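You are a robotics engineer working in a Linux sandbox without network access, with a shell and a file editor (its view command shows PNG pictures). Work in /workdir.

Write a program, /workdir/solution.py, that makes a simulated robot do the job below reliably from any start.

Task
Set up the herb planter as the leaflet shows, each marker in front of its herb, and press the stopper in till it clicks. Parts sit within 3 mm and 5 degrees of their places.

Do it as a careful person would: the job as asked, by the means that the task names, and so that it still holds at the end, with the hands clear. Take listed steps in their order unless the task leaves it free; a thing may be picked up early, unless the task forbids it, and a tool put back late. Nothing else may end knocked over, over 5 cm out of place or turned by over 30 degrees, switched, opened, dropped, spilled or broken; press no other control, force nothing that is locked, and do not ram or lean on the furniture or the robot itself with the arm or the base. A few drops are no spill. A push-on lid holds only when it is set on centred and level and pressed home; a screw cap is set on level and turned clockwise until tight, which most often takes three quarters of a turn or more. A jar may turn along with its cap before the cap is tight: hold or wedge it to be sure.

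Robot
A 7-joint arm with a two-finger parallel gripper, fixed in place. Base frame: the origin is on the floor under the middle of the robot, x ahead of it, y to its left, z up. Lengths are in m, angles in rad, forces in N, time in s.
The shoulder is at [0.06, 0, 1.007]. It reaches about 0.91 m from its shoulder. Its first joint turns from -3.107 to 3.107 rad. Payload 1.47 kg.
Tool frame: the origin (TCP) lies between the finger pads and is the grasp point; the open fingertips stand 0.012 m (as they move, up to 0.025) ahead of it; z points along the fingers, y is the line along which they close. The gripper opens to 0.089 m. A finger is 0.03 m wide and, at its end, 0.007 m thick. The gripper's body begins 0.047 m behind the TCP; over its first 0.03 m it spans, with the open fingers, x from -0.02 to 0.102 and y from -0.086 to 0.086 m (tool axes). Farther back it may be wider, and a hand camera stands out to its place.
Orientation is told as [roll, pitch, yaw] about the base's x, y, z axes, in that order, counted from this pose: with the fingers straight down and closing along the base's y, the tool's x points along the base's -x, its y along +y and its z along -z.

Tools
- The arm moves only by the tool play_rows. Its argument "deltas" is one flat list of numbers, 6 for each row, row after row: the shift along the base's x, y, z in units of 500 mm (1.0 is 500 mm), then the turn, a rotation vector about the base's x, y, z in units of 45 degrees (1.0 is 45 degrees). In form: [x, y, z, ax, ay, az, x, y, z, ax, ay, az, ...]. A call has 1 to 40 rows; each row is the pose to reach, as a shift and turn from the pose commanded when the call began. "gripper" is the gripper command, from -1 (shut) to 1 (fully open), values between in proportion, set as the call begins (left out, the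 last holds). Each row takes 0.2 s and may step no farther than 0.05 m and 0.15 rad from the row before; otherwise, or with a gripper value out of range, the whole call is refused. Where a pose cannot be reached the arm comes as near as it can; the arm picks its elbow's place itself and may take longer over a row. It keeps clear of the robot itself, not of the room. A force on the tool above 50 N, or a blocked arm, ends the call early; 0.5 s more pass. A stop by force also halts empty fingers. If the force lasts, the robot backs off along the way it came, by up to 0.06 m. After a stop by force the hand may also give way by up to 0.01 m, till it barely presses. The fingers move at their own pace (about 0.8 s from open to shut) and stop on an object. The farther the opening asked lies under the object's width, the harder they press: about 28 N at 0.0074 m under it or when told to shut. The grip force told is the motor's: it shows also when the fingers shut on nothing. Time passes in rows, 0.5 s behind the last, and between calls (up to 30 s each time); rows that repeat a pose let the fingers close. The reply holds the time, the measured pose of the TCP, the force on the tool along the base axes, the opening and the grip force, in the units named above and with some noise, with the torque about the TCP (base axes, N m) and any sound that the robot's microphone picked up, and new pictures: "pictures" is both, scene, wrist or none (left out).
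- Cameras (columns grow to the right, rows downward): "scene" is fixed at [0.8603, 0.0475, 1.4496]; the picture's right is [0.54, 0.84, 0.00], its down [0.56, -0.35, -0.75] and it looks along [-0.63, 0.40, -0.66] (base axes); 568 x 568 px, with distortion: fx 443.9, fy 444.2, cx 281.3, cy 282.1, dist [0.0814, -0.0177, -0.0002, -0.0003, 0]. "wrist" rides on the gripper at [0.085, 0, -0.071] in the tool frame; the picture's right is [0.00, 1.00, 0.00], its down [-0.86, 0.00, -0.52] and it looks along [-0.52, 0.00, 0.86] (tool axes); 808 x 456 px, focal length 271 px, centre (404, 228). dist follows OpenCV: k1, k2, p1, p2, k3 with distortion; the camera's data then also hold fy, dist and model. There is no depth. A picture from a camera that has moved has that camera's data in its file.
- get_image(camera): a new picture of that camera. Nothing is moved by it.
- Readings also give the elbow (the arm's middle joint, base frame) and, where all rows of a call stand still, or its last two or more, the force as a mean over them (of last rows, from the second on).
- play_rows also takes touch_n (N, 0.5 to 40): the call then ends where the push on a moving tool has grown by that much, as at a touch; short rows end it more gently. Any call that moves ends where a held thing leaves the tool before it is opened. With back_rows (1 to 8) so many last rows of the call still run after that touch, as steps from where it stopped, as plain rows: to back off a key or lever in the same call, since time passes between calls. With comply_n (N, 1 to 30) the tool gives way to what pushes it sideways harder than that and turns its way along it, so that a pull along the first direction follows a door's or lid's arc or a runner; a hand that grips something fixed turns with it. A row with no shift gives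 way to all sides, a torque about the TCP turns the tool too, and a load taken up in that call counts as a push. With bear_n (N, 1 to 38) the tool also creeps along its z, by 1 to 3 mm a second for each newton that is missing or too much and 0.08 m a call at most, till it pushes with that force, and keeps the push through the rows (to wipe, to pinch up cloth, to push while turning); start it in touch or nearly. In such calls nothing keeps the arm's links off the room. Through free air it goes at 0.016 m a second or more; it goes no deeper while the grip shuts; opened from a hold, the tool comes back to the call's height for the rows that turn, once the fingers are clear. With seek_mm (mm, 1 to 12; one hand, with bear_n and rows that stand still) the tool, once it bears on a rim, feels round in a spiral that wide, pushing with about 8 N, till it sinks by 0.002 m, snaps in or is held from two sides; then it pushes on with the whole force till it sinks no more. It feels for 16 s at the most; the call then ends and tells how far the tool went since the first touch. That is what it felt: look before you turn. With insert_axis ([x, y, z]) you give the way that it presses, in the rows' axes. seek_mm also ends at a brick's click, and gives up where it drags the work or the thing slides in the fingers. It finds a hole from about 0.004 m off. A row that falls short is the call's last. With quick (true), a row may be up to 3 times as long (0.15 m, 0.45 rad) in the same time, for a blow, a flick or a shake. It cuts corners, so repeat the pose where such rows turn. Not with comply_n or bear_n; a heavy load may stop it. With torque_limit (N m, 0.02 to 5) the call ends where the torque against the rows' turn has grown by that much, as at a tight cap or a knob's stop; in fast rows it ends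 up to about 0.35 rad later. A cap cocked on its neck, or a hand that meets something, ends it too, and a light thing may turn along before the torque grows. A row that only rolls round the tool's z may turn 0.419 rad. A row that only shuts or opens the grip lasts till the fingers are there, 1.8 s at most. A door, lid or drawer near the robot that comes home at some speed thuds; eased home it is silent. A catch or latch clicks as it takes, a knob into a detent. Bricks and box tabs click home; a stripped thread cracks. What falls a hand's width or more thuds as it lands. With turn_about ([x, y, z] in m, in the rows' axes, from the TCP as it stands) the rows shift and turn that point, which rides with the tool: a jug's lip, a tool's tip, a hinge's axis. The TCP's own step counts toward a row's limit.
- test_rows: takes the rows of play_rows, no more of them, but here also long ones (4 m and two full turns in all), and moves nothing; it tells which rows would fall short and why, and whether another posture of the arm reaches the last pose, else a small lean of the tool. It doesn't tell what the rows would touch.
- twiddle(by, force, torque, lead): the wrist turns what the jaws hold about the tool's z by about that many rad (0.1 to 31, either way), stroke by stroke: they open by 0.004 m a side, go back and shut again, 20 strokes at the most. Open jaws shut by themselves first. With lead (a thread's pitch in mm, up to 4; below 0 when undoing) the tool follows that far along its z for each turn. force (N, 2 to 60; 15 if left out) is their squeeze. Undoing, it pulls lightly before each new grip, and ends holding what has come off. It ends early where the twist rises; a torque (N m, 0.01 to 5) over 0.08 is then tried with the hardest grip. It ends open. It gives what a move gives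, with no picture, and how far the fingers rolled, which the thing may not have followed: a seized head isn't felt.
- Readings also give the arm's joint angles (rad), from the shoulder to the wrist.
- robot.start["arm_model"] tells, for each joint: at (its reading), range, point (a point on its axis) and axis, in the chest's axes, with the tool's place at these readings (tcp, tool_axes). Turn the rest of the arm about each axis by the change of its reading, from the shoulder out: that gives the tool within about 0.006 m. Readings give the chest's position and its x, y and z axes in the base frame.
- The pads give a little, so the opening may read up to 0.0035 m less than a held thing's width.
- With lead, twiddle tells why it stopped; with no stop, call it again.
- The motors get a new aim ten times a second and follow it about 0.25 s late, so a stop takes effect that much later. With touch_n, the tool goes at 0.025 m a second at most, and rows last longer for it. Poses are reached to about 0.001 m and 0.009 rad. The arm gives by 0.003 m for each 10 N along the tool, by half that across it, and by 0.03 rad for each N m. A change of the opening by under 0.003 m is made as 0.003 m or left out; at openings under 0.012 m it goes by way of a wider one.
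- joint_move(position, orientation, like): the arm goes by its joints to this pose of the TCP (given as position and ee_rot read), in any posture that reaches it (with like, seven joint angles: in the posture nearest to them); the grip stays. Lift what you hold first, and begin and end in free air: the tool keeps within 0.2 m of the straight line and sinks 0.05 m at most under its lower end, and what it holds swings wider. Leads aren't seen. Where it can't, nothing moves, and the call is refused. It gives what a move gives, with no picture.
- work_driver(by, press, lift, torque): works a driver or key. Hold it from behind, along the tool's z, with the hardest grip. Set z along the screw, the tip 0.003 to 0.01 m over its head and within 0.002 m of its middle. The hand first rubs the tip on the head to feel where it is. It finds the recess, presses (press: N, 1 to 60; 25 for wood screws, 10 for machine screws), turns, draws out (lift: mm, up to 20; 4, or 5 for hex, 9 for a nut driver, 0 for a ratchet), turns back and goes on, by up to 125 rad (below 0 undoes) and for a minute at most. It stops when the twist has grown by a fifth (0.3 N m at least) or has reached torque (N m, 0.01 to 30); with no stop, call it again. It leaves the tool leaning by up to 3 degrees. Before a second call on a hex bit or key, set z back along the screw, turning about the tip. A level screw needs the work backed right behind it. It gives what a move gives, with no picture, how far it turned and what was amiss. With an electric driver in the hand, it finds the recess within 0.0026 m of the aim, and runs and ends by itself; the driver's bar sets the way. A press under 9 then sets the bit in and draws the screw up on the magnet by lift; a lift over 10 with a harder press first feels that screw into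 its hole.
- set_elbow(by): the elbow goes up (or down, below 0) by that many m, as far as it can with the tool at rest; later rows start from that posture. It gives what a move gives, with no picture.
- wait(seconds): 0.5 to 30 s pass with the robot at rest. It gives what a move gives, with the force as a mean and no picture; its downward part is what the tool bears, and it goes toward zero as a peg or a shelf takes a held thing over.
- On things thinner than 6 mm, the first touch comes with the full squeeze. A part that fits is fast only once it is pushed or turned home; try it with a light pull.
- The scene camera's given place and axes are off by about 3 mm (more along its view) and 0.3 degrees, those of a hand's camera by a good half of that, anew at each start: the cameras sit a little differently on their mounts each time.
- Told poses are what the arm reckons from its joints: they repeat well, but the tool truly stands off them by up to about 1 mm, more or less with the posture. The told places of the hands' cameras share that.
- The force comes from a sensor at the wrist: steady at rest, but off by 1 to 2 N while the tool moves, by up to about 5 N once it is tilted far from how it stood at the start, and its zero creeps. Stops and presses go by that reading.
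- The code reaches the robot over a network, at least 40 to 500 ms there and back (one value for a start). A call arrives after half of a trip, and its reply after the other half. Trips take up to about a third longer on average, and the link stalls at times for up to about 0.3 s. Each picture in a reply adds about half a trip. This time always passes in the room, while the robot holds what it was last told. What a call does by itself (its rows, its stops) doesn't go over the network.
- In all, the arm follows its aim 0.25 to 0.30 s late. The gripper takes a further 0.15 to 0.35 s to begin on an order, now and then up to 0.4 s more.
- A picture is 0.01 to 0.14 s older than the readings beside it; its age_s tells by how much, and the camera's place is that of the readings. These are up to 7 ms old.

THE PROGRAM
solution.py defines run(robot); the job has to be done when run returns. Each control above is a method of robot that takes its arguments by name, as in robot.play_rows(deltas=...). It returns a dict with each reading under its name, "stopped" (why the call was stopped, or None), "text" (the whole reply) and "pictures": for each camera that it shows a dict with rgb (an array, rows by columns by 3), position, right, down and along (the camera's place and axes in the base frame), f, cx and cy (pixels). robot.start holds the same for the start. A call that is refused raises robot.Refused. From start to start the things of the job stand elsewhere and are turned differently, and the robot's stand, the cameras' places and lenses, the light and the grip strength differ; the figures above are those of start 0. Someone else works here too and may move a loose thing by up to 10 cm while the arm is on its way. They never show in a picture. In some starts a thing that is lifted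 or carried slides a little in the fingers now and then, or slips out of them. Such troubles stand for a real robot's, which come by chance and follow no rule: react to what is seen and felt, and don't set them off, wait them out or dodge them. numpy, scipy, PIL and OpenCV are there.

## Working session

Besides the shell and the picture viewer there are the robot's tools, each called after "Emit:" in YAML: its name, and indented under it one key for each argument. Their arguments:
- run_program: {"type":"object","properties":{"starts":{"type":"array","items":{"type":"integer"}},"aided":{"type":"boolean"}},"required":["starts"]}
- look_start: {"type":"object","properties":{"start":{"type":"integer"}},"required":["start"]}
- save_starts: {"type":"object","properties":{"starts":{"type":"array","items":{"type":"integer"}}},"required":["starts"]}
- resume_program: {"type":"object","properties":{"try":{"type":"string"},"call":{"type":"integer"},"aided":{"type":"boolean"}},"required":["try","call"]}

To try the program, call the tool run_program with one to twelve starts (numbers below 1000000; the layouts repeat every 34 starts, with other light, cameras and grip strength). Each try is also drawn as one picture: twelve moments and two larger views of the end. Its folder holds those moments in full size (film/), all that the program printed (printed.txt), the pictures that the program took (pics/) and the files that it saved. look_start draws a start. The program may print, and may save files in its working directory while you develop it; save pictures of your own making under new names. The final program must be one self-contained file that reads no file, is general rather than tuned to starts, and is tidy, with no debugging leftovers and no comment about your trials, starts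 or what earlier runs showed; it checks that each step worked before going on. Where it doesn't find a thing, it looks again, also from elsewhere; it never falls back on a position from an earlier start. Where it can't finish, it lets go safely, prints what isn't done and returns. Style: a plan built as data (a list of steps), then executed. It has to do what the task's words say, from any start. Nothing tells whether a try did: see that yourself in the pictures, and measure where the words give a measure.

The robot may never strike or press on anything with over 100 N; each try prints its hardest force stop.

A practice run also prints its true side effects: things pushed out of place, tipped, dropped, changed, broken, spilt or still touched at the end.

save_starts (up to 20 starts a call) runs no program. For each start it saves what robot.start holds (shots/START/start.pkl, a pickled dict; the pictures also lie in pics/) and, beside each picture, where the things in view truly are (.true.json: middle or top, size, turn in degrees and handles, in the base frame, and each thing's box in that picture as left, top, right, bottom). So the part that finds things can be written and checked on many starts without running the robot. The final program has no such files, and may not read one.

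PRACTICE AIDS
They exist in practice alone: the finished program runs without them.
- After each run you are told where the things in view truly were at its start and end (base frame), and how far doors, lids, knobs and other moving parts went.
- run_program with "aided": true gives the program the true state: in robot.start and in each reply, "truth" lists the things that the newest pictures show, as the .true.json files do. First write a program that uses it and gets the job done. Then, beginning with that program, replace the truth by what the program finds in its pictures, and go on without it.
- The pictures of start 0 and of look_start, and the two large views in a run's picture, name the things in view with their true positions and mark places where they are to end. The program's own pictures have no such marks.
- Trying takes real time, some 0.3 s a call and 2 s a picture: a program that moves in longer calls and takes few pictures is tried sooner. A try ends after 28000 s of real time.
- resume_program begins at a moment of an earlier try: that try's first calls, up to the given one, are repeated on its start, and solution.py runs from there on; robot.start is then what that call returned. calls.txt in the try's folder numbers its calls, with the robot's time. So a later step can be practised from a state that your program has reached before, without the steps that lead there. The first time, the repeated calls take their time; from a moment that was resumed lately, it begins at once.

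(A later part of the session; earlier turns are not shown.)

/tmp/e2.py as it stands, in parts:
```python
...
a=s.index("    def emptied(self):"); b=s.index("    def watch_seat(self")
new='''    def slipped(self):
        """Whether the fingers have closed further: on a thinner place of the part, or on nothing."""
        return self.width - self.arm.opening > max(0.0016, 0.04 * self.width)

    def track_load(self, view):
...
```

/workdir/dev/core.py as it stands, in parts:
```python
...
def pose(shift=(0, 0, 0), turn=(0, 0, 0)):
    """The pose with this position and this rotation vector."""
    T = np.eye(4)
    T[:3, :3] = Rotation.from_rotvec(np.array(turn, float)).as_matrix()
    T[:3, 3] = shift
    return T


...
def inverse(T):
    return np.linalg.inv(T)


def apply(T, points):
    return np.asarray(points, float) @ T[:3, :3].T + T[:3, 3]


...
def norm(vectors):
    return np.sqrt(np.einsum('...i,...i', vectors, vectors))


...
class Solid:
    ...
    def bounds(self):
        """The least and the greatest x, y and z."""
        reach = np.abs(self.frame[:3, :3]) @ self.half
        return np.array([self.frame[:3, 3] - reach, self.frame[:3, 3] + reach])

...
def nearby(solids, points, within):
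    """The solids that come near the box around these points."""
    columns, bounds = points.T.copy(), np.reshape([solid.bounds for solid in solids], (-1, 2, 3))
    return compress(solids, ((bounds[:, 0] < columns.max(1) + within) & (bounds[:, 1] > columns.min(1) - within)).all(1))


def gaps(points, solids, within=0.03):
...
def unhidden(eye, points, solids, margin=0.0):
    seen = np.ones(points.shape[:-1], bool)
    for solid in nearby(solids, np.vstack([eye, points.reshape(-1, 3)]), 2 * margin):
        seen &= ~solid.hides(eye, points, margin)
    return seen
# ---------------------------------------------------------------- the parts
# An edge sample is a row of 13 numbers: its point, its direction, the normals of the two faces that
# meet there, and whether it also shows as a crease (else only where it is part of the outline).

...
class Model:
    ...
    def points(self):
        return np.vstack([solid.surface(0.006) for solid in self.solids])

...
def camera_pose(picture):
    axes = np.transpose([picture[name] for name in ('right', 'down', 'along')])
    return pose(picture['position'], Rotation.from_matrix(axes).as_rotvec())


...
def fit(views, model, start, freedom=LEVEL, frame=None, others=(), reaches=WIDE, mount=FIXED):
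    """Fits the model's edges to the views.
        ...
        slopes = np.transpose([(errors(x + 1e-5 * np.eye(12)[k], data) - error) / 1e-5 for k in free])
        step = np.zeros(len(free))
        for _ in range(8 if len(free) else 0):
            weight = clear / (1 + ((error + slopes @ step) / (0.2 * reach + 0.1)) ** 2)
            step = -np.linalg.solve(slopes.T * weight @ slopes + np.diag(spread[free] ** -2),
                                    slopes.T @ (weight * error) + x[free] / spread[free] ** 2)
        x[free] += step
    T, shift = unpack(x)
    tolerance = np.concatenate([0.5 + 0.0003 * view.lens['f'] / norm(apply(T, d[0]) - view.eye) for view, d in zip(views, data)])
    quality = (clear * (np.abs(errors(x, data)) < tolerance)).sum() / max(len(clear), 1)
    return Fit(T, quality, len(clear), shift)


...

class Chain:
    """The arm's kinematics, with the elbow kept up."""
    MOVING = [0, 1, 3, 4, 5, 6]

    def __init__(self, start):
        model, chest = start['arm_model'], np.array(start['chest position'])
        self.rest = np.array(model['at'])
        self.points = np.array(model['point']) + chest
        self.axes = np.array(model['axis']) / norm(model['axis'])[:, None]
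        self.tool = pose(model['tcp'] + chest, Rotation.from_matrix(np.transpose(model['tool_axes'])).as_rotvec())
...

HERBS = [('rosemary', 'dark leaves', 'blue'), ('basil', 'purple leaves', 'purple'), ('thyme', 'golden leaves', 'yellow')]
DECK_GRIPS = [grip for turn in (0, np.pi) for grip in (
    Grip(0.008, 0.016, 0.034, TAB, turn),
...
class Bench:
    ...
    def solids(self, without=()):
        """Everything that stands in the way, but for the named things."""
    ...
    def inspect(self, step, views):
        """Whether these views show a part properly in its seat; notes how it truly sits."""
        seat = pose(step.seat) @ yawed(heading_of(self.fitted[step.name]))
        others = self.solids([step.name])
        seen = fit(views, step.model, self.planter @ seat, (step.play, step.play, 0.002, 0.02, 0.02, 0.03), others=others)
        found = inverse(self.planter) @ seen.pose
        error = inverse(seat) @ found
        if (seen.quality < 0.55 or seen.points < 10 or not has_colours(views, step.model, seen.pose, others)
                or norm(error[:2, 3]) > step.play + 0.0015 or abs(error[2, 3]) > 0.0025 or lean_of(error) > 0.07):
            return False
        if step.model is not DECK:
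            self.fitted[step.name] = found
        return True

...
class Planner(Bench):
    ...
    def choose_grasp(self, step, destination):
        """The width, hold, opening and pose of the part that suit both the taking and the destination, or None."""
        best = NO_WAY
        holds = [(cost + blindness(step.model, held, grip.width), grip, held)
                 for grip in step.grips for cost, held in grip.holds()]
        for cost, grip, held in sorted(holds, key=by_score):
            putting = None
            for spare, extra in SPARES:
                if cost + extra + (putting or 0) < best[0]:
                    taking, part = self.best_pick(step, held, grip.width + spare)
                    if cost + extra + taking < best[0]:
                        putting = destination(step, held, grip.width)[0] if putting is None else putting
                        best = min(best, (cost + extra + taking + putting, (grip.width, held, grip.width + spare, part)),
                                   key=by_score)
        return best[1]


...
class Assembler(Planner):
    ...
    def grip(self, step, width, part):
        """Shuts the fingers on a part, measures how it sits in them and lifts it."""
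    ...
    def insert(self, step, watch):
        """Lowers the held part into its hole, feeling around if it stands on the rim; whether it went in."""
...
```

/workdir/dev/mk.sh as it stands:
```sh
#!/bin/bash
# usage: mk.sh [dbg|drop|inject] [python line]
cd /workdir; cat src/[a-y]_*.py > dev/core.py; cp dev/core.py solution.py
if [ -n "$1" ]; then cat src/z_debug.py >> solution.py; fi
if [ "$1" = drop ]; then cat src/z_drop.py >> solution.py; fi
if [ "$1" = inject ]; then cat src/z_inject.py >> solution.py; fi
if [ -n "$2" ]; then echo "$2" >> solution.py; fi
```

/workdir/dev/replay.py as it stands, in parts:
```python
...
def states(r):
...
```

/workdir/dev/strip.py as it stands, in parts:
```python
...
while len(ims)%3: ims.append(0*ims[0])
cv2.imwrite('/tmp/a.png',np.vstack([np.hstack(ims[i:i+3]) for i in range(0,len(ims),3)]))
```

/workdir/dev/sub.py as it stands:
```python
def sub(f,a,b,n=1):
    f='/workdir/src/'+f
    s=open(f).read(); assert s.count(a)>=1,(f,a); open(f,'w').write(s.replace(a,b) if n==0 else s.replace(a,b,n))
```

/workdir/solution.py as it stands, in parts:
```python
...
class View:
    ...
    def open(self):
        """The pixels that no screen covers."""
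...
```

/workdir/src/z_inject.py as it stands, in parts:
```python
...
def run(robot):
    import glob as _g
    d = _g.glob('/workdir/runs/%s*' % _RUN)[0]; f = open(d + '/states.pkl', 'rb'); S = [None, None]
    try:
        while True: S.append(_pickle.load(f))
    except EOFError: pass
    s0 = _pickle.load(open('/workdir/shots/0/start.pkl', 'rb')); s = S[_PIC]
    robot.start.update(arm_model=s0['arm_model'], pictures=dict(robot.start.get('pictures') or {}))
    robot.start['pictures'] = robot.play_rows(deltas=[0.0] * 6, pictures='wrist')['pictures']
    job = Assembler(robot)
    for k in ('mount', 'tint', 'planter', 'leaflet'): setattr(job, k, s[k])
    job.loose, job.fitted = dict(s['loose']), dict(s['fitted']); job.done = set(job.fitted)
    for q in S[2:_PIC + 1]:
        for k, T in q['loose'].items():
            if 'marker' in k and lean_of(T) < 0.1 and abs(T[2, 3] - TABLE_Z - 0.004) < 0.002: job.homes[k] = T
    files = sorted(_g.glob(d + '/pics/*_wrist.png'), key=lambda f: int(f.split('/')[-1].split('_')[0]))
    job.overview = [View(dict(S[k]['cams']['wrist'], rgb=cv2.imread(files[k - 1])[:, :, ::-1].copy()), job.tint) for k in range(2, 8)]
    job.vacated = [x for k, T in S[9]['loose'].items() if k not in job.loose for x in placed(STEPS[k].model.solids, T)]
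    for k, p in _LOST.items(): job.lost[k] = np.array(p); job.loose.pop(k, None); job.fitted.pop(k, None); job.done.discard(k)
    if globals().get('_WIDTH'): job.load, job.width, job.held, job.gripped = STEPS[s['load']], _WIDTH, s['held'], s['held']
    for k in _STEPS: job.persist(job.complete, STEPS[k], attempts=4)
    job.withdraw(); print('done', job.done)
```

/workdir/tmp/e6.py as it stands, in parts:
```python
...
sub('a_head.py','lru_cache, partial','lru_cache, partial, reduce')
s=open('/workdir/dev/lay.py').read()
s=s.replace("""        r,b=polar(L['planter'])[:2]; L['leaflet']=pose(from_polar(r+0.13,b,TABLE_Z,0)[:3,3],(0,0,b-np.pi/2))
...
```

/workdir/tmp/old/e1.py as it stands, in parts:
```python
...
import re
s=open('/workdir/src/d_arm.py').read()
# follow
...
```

```bash
cd /workdir; cp -r src src_v7; cat dev/sub.py; dev/mk.sh; awk 'length>120{print FILENAME": "FNR": "length}' src/[a-f]*.py; dev/py -m pyflakes solution.py 2>&1 | head; cat > /tmp/unused.py <<'E'
import ast,re,collections
s=open('/workdir/solution.py').read()
t=ast.parse(s)
names=set()
for n in ast.walk(t):
    if isinstance(n,(ast.FunctionDef,ast.ClassDef)): names.add(n.name)
    if isinstance(n,ast.Name) and isinstance(n.ctx,ast.Store): names.add(n.id)
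    if isinstance(n,ast.Attribute) and isinstance(n.ctx,ast.Store): names.add(n.attr)
    if isinstance(n,ast.alias): names.add(n.asname or n.name)
    if isinstance(n,ast.arg): names.add(n.arg)
c=collections.Counter(re.findall(r'[A-Za-z_]\w*',s))
print([n for n in names if c[n]<2])
for f in ast.walk(t):
    if isinstance(f,ast.FunctionDef):
        loads={n.id for n in ast.walk(f) if isinstance(n,ast.Name) and isinstance(n.ctx,ast.Load)}
        st={n.id for n in ast.walk(f) if isinstance(n,ast.Name) and isinstance(n.ctx,ast.Store)}|{a.arg for a in f.args.args}
        u=st-loads-{'_'}
        if u: print(f.name,u)
E
dev/py /tmp/unused.py; grep -n "chain" solution.py; ls; ls shots | wc -l
```

```text
def sub(f,a,b,n=1):
    f='/workdir/src/'+f
    s=open(f).read(); assert s.count(a)>=1,(f,a); open(f,'w').write(s.replace(a,b) if n==0 else s.replace(a,b,n))
src/a_head.py: 150: 121
src/c_vision.py: 315: 129
src/e_plan.py: 62: 121
src/f_job.py: 273: 122
src/f_job.py: 447: 121
python3.13: No module named pyflakes
['run']
11:from itertools import chain, compress, product
875:        self.chain = Chain(robot.start)
957:        goal = self.chain.solve(tool)
961:                    T = self.chain.forward(joints)[0] @ DOWN
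996:                    strains = [self.chain.strain(from_polar(*way)) for way in line[:0:-4]]
1197:            if gaps(apply(tool, body), solids).min() > 0.02 and self.arm.chain.strain(tool) < 1:
1435:                strain = max(self.arm.chain.strain(T, solids) for T in (tool, lifted))
1584:            destinations = chain([self.best_seat], self.stops(step))
dev
pics
runs
shots
solution.py
src
src_v1
src_v2
src_v3
src_v4
src_v5
src_v6
src_v7
start0
tmp
34
```

```bash
cd /workdir; cat > /tmp/t.py <<'E'
import sys; sys.path.insert(0,'/workdir/dev')
from sub import sub
sub('a_head.py','''    columns, bounds = points.T.copy(), np.reshape([solid.bounds for solid in solids], (-1, 2, 3))
    return compress(solids, ((bounds[:, 0] < columns.max(1) + within) & (bounds[:, 1] > columns.min(1) - within)).all(1))
''','''    columns, bounds = points.T.copy(), np.reshape([solid.bounds for solid in solids], (-1, 2, 3))
    low, high = columns.min(1) - within, columns.max(1) + within
    return compress(solids, ((bounds[:, 0] < high) & (bounds[:, 1] > low)).all(1))
''')
sub('a_head.py','''    return seen
''','''    return seen


''')
sub('c_vision.py','''    tolerance = np.concatenate([0.5 + 0.0003 * view.lens['f'] / norm(apply(T, d[0]) - view.eye) for view, d in zip(views, data)])
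''','''    tolerance = np.concatenate([0.5 + 0.0003 * view.lens['f'] / norm(apply(T, d[0]) - view.eye)
                                for view, d in zip(views, data)])
''')
sub('e_plan.py','''HERBS = [('rosemary', 'dark leaves', 'blue'), ('basil', 'purple leaves', 'purple'), ('thyme', 'golden leaves', 'yellow')]
''','''HERBS = [('rosemary', 'dark leaves', 'blue'),        # from left to right, each with the colour of its marker
         ('basil', 'purple leaves', 'purple'),
         ('thyme', 'golden leaves', 'yellow')]
''')
sub('f_job.py','''        others = self.solids([step.name])
        seen = fit(views, step.model, self.planter @ seat, (step.play, step.play, 0.002, 0.02, 0.02, 0.03), others=others)
''','''        others, freedom = self.solids([step.name]), (step.play, step.play, 0.002, 0.02, 0.02, 0.03)
        seen = fit(views, step.model, self.planter @ seat, freedom, others=others)
''')
sub('f_job.py','''                        best = min(best, (cost + extra + taking + putting, (grip.width, held, grip.width + spare, part)),
                                   key=by_score)
''','''                        grasp = grip.width, held, grip.width + spare, part
                        best = min(best, (cost + extra + taking + putting, grasp), key=by_score)
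''')
sub('d_arm.py','class Chain:','class Kinematics:')
sub('d_arm.py','self.chain = Chain(','self.kinematics = Kinematics(')
sub('d_arm.py','self.chain.','self.kinematics.',0)
sub('f_job.py','arm.chain.','arm.kinematics.',0)
sub('d_arm.py','"""The arm\'s kinematics, with the elbow kept up."""','"""The arm\'s joints and links, with the elbow kept up."""')
E
dev/py /tmp/t.py; grep -n "\.chain" src/*.py dev/*.py | grep -v core.py | head; dev/mk.sh; awk 'length>120{print FILENAME": "FNR": "length}' solution.py; grep -n -B3 -A1 "^# -----" solution.py | cat -A | cut -c1-100; ls shots/0; cat shots/0/pics/*scene.true.json 2>/dev/null | head -c 2500
```

```text
21-by_score = itemgetter(0)$
22-$
23-$
24:# ---------------------------------------------------------------- geometry$
25-$
--$
163-    return seen$
164-$
165-$
166:# ---------------------------------------------------------------- the parts$
167-# An edge sample is a row of 13 numbers: its point, its direction, the normals of the two faces 
--$
333-HOLDER = box(0.068, 0.040, -0.004, 0.014)        # a marker's share of the bar that it comes in$
334-$
335-$
336:# ---------------------------------------------------------------- pictures$
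337-# Colours are boxes in (log R/G, log B/G, log brightness), all counted from the table's own colo
--$
455-        return steps[best[1]] + np.clip(0.125 * (before - after)[best] / bend, -0.2, 0.2), peaks
456-$
457-$
458:# ---------------------------------------------------------------- finding parts by colour$
459-$
--$
565-    return max(contrasts)$
566-$
567-$
568:# ---------------------------------------------------------------- fitting edges$
569-$
--$
720-        if supported and seen.quality > 0.5 and seen.points >= 30 and likeness > 0.5:$
721-            fits.append((seen.quality + 0.1 * likeness + 30 * min(height, 0), seen))$
722-    return max(fits, key=by_score, default=(0, None))[1]$
723:# ---------------------------------------------------------------- the hand and the arm$
724-$
--$
1004-        raise Trouble('there is no clear way for the hand')$
1005-$
1006-$
1007:# ---------------------------------------------------------------- the plan$
1008-$
--$
1093-STEPS = {step.name: step for step in PLAN}$
1094-$
1095-$
1096:# ---------------------------------------------------------------- looking around$
1097-$
--$
1386-        return self.inspect(step, views)$
1387-$
1388-$
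1389:# ---------------------------------------------------------------- choosing how to hold a part$
1390-$
--$
1542-        return best[1]$
1543-$
1544-$
1545:# ---------------------------------------------------------------- handling the parts$
1546-$
pics
start.pkl
{"time_s": 0.0, "things": [{"name": "green herb planter", "centre": [0.294, 0.528, 0.772], "size": [0.27, 0.115, 0.065], "yaw": 5.0, "tilt": 0, "foot_top_z": [0.74, 0.805], "box": [271, 242, 391, 348]}, {"name": "water level float", "centre": [0.569, 0.481, 0.784], "size": [0.022, 0.022, 0.089], "yaw": -30.0, "tilt": 0, "foot_top_z": [0.74, 0.829], "box": [389, 367, 405, 403]}, {"name": "planter deck", "centre": [0.287, 0.366, 0.757], "size": [0.27, 0.115, 0.034], "yaw": 7.0, "tilt": 0, "foot_top_z": [0.74, 0.774], "box": [207, 281, 325, 378]}, {"name": "planting cup", "centre": [-0.001, 0.341, 0.766], "size": [0.056, 0.053, 0.052], "yaw": -147.0, "tilt": 0, "foot_top_z": [0.74, 0.792], "box": [188, 238, 206, 256]}, {"name": "rosemary seedling", "centre": [-0.108, 0.591, 0.791], "size": [0.036, 0.036, 0.102], "yaw": -26.0, "tilt": 0, "foot_top_z": [0.74, 0.842], "box": [255, 181, 264, 210]}, {"name": "rosemary marker", "centre": [0.636, 0.545, 0.762], "size": [0.04, 0.007, 0.036], "yaw": 93.0, "tilt": 0, "foot_top_z": [0.744, 0.78], "box": [442, 390, 462, 410]}, {"name": "planting cup", "centre": [0.065, 0.741, 0.766], "size": [0.056, 0.053, 0.052], "yaw": 93.0, "tilt": 0, "foot_top_z": [0.74, 0.792], "box": [329, 203, 350, 229]}, {"name": "purple basil seedling", "centre": [0.04, 0.479, 0.791], "size": [0.036, 0.036, 0.102], "yaw": -168.0, "tilt": 0, "foot_top_z": [0.74, 0.842], "box": [244, 228, 254, 254]}, {"name": "basil marker", "centre": [0.644, 0.413, 0.762], "size": [0.04, 0.007, 0.036], "yaw": 93.0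, "tilt": 0, "foot_top_z": [0.744, 0.78], "box": [389, 429, 411, 452]}, {"name": "planting cup", "centre": [0.083, 0.61, 0.766], "size": [0.056, 0.053, 0.052], "yaw": -148.0, "tilt": 0, "foot_top_z": [0.74, 0.792], "box": [292, 221, 314, 246]}, {"name": "golden thyme seedling", "centre": [0.075, 0.326, 0.791], "size": [0.036, 0.036, 0.102], "yaw": -90.0, "tilt": 0, "foot_top_z": [0.74, 0.842], "box": [194, 243, 212, 284]}, {"name": "thyme marker", "centre": [0.64, 0.479, 0.762], "size": [0.04, 0.007, 0.036], "yaw": 93.0, "tilt": 0, "foot_top_z": [0.744, 0.78], "box": [416, 409, 437, 430]}, {"name": "filler neck", "centre": [0.487, 0.54, 0.752], "size": [0.034, 0.032, 0.025], "yaw": -158.0, "tilt": 0, "foot_top_z": [0.74, 0.765], "box": [380, 340, 398, 359]}, {"name": "filler stopper", "centre": [0.479, 0.452, 0.749], "size": [0.032, 0.032, 0.019], "yaw": -28.0, "tilt": 0, "foot_top_z": [0.74, 0.759], "box": [343, 359, 361, 376]}]}
```

```bash
cd /workdir; printf '\n\n' >> src/c_vision.py; dev/mk.sh; grep -n -B3 "^# ----.*hand and" solution.py; dev/py -c "import ast;ast.parse(open('solution.py').read())"; ls runs | tail -3; ls runs/031* | head -20; ls shots/5/pics; ls runs/031*/127* | head -20
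```

```text
722-    return max(fits, key=by_score, default=(0, None))[1]
723-
724-
725:# ---------------------------------------------------------------- the hand and the arm
031_start135
031_start139
031_start150
runs/031_start127:
calls.txt
film
film.png
log.txt
pics
printed.txt
solution.py
states.pkl

runs/031_start129:
calls.txt
film
film.png
log.txt
pics
printed.txt
solution.py
states.pkl

000_scene.json
000_scene.png
000_scene.true.json
000_wrist.json
000_wrist.png
000_wrist.true.jsonls: cannot access 'runs/031*/127*': No such file or directory
```

View /workdir/start0/pics/000_scene.png

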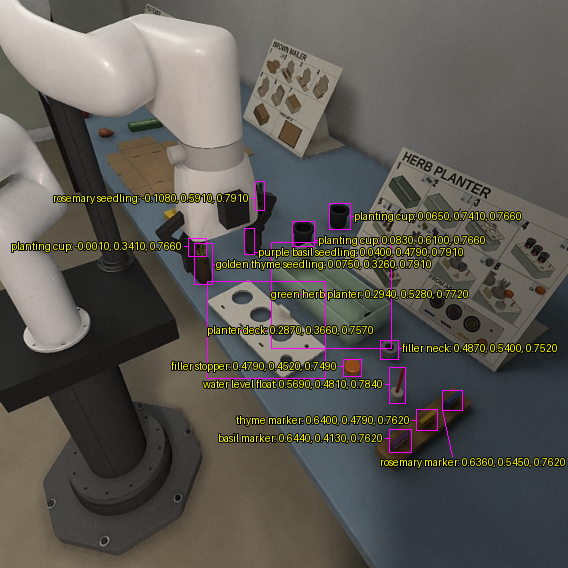

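```bash
cd /workdir; cat src/z_debug.py | sed -n 1,123p; ls runs/031_start127/pics | head -20; cat runs/031_start127/pics/$(ls runs/031_start127/pics | grep json | sed -n 4p) | head -c 600
```

```text
# ---- debugging
import time as _time, pickle as _pickle, traceback as _tb
np.set_printoptions(precision=1, suppress=True, linewidth=220)
_LOUD = False
_LOG = open('log.txt', 'w')
_S = {'calls': 0, 'pics': 0, 'truth': {}, 't': 0, 'job': None}
_TN = {'float': 'water level float', 'deck': 'planter deck', 'rosemary seedling': 'rosemary seedling', 'basil seedling': 'purple basil seedling',
       'thyme seedling': 'golden thyme seedling', 'stopper': 'filler stopper', 'planter': 'green herb planter'}
def _log(*a, loud=False):
    a = [x.split('; the commanded')[0] if isinstance(x, str) else x for x in a]
    print('[c%d p%d t%.0f]' % (_S['calls'], _S['pics'], _S['t']), *a, file=_LOG, flush=True)
    if loud: print('[c%d p%d]' % (_S['calls'], _S['pics']), *a)
def _p(T): return None if T is None else '%s h%.1f l%.1f' % (T[:3, 3] * 1000, np.degrees(heading_of(T)), np.degrees(min(lean_of(T), np.pi - lean_of(T))))
def _e(T): return None if T is None else '%s r%s' % (T[:3, 3] * 1000, np.degrees(turn_of(T)))
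def _name(m):
    for k, s in STEPS.items():
        if s.model is m: return k
    return 'planter' if m is PLANTER else 'leaflet'
def _true(name, near):
    n = 'planting cup' if name.endswith('cup') else _TN.get(name, name)
    c = [t for t in _S['truth'] if t['name'] == n]
    if not c: return ''
    t = min(c, key=lambda t: norm(np.array(t['centre']) - near[:3, 3]))
    h = t['size'][2] / 2
    return 'TRUE d%s yaw %s tilt %s' % ((np.array(t['centre']) - apply(near, (0, 0, h))) * 1000, t['yaw'], t['tilt'])
def _wrap(cls, name, fn):
    old = getattr(cls, name) if cls else globals()[name]
    new = lambda *a, **k: fn(old, *a, **k)
    setattr(cls, name, new) if cls else globals().__setitem__(name, new)
def _take(old, self, r):
    _S['j'] = np.round(r['joint angles'], 2).tolist(), r['elbow'][2]
    if 'time' in r: _S['t'] = r['time']
    if r is not self.robot.start: _S['calls'] += 1
    if _S['calls'] > _S.get('cap', 560): raise SystemExit('too many calls')
    if r.get('pictures'):
        _S['pics'] += 1
        _S['truth'] = r.get('truth') or {}
    old(self, r)
    if r.get('pictures') and _S['job'] is not None:
        j = _S['job']
        _pickle.dump(dict(tool=self.tool, opening=self.opening, mount=j.mount, tint=j.tint, planter=j.planter, leaflet=j.leaflet, loose=dict(j.loose), fitted=dict(j.fitted),
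                          load=j.load and j.load.name, held=j.held, truth=r.get('truth'), cams={k: {a: b for a, b in v.items() if a != 'rgb'} for k, v in r['pictures'].items()}), _ST); _ST.flush()
    if r.get('truth'):
        _watch(self, r['truth'])
    if r['stopped'] or 'heard' in r['text']:
        _log('   stop:', r['stopped'], [l for l in r['text'].split('\n') if 'heard' in l], 'F', r['force'], 'w', r['gripper_width'], _p(self.tool))
    return r
_LAST = {}
def _watch(arm, truth):
    j = _S['job']
    load = j and j.load and ('planting cup' if j.load.name.endswith('cup') else _TN.get(j.load.name, j.load.name))
    if not load: _LAST.pop('hand', None)
    cand = [t for t in truth if t['name'] == load]
    if cand:
        if 'hand' not in _LAST: _LAST['hand'] = dict(held=j.held, w=arm.opening, d=None)
        H = _LAST['hand']; exp = apply(arm.tool @ H['held'], (0, 0, cand[0]['size'][2] / 2))
        t = min(cand, key=lambda t: norm(t['centre'] - exp)); d = (t['centre'] - exp) * 1000
        if H['d'] is None: H['d'], H['tilt'] = d, t['tilt']
        if arm.opening < H['w'] + 0.003 and (norm(d - H['d']) > 2.2 or abs(t['tilt'] - H['tilt']) > 1):
            _log('   truly slid', load, (d - H['d']) @ yawed(heading_of(arm.tool))[:3, :3], 'tilt', t['tilt'], 'w', arm.opening, loud=_LOUD); H['d'], H['tilt'] = d, t['tilt']
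    for t in truth:
        c = np.array(t['centre'])
        if t['name'] == load or (j and j.load is None and norm(c - arm.tool[:3, 3]) < 0.07): _LAST.pop(t['name'], None)
        elif t['name'] != 'planting cup':
            if t['name'] in _LAST and norm(c - _LAST[t['name']]) > 0.004: _log('   truly moved', t['name'], (c - _LAST[t['name']]) * 1000, 'tilt', t['tilt'], 'yaw', t['yaw'], loud=_LOUD)
            _LAST[t['name']] = c
_ST = open('states.pkl', 'wb')
_wrap(Arm, 'take', _take)
def _fit(old, views, model, start, freedom=LEVEL, *a, **k):
    f = old(views, model, start, freedom, *a, **k)
    if _tb.extract_stack()[-3].name != 'recognise' or len(a) or 'reaches' in k or f.quality > 0.6: _log('      fit', _name(model), len(views), 'q%.2f n%d' % (f.quality, f.points), _p(f.pose), 'd', _e(inverse(start) @ f.pose), _true(_name(model), f.pose))
    return f
_wrap(None, 'fit', _fit)
def _search(old, views, model, *a, **k):
    t = _time.time(); r = old(views, model, *a, **k)
    _log('      search', _name(model), len(views), ['%.2f %s' % (s, _p(T)) for s, T in r], '%.1fs' % (_time.time() - t))
    return r
_wrap(None, 'search', _search)
def _ident(old, views, model, *a):
    global _log
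    t = _time.time(); keep = _log; _log = lambda *a, **k: None
    try: f = old(views, model, *a)
    finally: _log = keep
    _log('    identify', _name(model), len(views), a[0] * 1000, f and 'q%.2f n%d %s %s' % (f.quality, f.points, _p(f.pose), _true(_name(model), f.pose)), '%.0fs' % (_time.time() - t))
    return f
_wrap(None, 'identify', _ident)
def _show(fmt):
    def fn(old, self, *a, **k):
        t = _time.time(); r = old(self, *a, **k); _log('  ', old.__name__, fmt(self, r, *a, **k), '%.1fs' % (_time.time() - t)); return r
    return fn
_wrap(Bench, 'calibrate', _show(lambda s, r: (_e(s.mount), turn_of(s.mount) * 1000)))
_wrap(Bench, 'travel', _show(lambda s, r, g: (_p(g), _S['j'])))
_wrap(Bench, 'orient_planter', _show(lambda s, r: _p(s.planter)))
_wrap(Arm, 'lower', _show(lambda s, r, d, f, *a: ('%.1f' % (d * 1000), f, _p(s.tool), r)))
_wrap(Arm, 'set_opening', _show(lambda s, r, o: (o, s.opening)))
_wrap(Planner, 'choose_grasp', _show(lambda s, r, st, d: (st.name, None) if not r else (st.name, getattr(d, 'func', d).__name__, r[0], round(r[2], 3), _p(r[3] @ inverse(r[1])), np.round(polar(r[3] @ inverse(r[1])), 2).tolist(), _e(inverse(r[1])))))
_wrap(Assembler, 'line_up', _show(lambda s, r, *a: _e(s.misfit(r))))
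_wrap(Planner, 'best_shift', _show(lambda s, r, *a: r * 1000))
_wrap(Bench, 'inspect', _show(lambda s, r, st, v: (st.name, r, len(v), _e(inverse(pose(st.seat) @ yawed(heading_of(s.fitted[st.name]))) @ s.fitted[st.name]))))
_wrap(Bench, 'pick_out', _show(lambda s, r, st, *a: (st.name, r, _p(s.loose.get(st.name)))))
_wrap(Planner, 'bare_places', _show(lambda s, r, st: [np.round(p * 1000).tolist() for p in r]))
_wrap(Assembler, 'press', _show(lambda s, r, st: s.arm.clicked))
_wrap(Arm, 'push', _show(lambda s, r, f: (f, s.clicked, _p(s.tool))))
_wrap(Arm, 'unwind', _show(lambda s, r, T: (_S['j'], _p(s.tool))))
def _track(old, self, view):
    h = self.held; r = old(self, view)
    if h is not self.held: _log('   SLID', self.load.name, _e(inverse(h) @ self.held), loud=_LOUD)
    return r
_wrap(Assembler, 'track_load', _track)
def _do(old, self, step):
    _log('== ', step.name); return old(self, step)
_wrap(Assembler, 'complete', _do)
def _rev(old, self):
    _log('==  review'); return old(self)
_wrap(Assembler, 'review', _rev)
def _init(old, self, robot):
    old(self, robot); _S['job'] = self
_wrap(Bench, '__init__', _init)
def _tr(self, *a):
    Exception.__init__(self, *a); _log('TROUBLE', *a, [f.name for f in _tb.extract_stack()[-12:-1] if f.name[0] not in '_<' and f.name != 'fn'][-3:], loud=_LOUD)
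Trouble.__init__ = _tr
000_scene.json
000_scene.png
000_wrist.json
000_wrist.png
004_wrist.json
004_wrist.png
006_wrist.json
006_wrist.png
009_wrist.json
009_wrist.png
013_wrist.json
013_wrist.png
016_wrist.json
016_wrist.png
018_wrist.json
018_wrist.png
021_wrist.json
021_wrist.png
023_wrist.json
023_wrist.png
{"position": [0.5603, 0.1649, 1.1308], "right": [-0.8857, -0.4643, 0.0001], "down": [-0.3979, 0.7589, 0.5155], "along": [-0.2394, 0.4565, -0.8569], "f": 270.9, "cx": 404.0, "cy": 228.0, "age_s": 0.055}
```

```bash
cd /workdir; cat > dev/leaf.py <<'E'
import sys,glob,pickle,json,os,re
sys.path.insert(0,'/workdir/dev')
from core import *
from PIL import Image
best={}
for d in sorted(glob.glob('/workdir/runs/*_start*'),reverse=True):
    n=int(d.split('start')[-1].split('_')[0]); L=n%34
    if L in best or not os.path.exists(d+'/states.pkl'): continue
    leaf=None
    with open(d+'/states.pkl','rb') as f:
        try:
            while leaf is None: leaf=pickle.load(f).get('leaflet')
        except Exception: pass
    if leaf is None: continue
    face=leaf@pose(turn=(np.radians(62),0,0))@pose((0,0.15,0))
    W,H=336,120
    xs,ys=np.meshgrid(np.linspace(-0.21,0.21,W),np.linspace(0.0,-0.15,H))
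    P=apply(face,np.stack([xs,ys,0*xs],-1))
    cand=[]
    for j in glob.glob(d+'/pics/*wrist.json'):
        c=json.load(open(j)); T=camera_pose(c); loc=apply(inverse(T),P)
        uv=loc[...,:2]/loc[...,2:]*c['f']+(c['cx'],c['cy'])
        ok=(uv>0).all(-1)&(uv<(807,455)).all(-1)&(loc[...,2]>0)
        fing=(uv[...,1]>300)&(abs(uv[...,0]-404)<220)
        area=cv2.contourArea(uv[[0,0,-1,-1],[0,-1,-1,0]].astype(np.float32))
        cand.append(((ok&~fing).mean()**6*area,j,uv))
    s,j,uv=max(cand,key=lambda c:c[0])
    im=np.array(Image.open(j[:-5]+'.png').convert('RGB'))
    o=cv2.remap(im,uv.astype(np.float32),None,cv2.INTER_CUBIC)
    o=np.clip(o*(230/np.percentile(o,90)),0,255).astype(np.uint8)
    cv2.putText(o,str(L),(2,14),0,0.5,(255,0,0),2)
    best[L]=o
print(sorted(best))
ims=[best[k] for k in sorted(best)]
while len(ims)%4: ims.append(ims[0]*0)
Image.fromarray(np.vstack([np.hstack(ims[i:i+4]) for i in range(0,len(ims),4)])).save('/tmp/a.png')
E
dev/py dev/leaf.py
```

```text
[0, 1, 2, 3, 4, 5, 6, 7, 8, 9, 10, 11, 12, 13, 14, 15, 16, 17, 18, 19, 20, 21, 22, 23, 24, 25, 26, 27, 28, 29, 30, 31, 32, 33]
```

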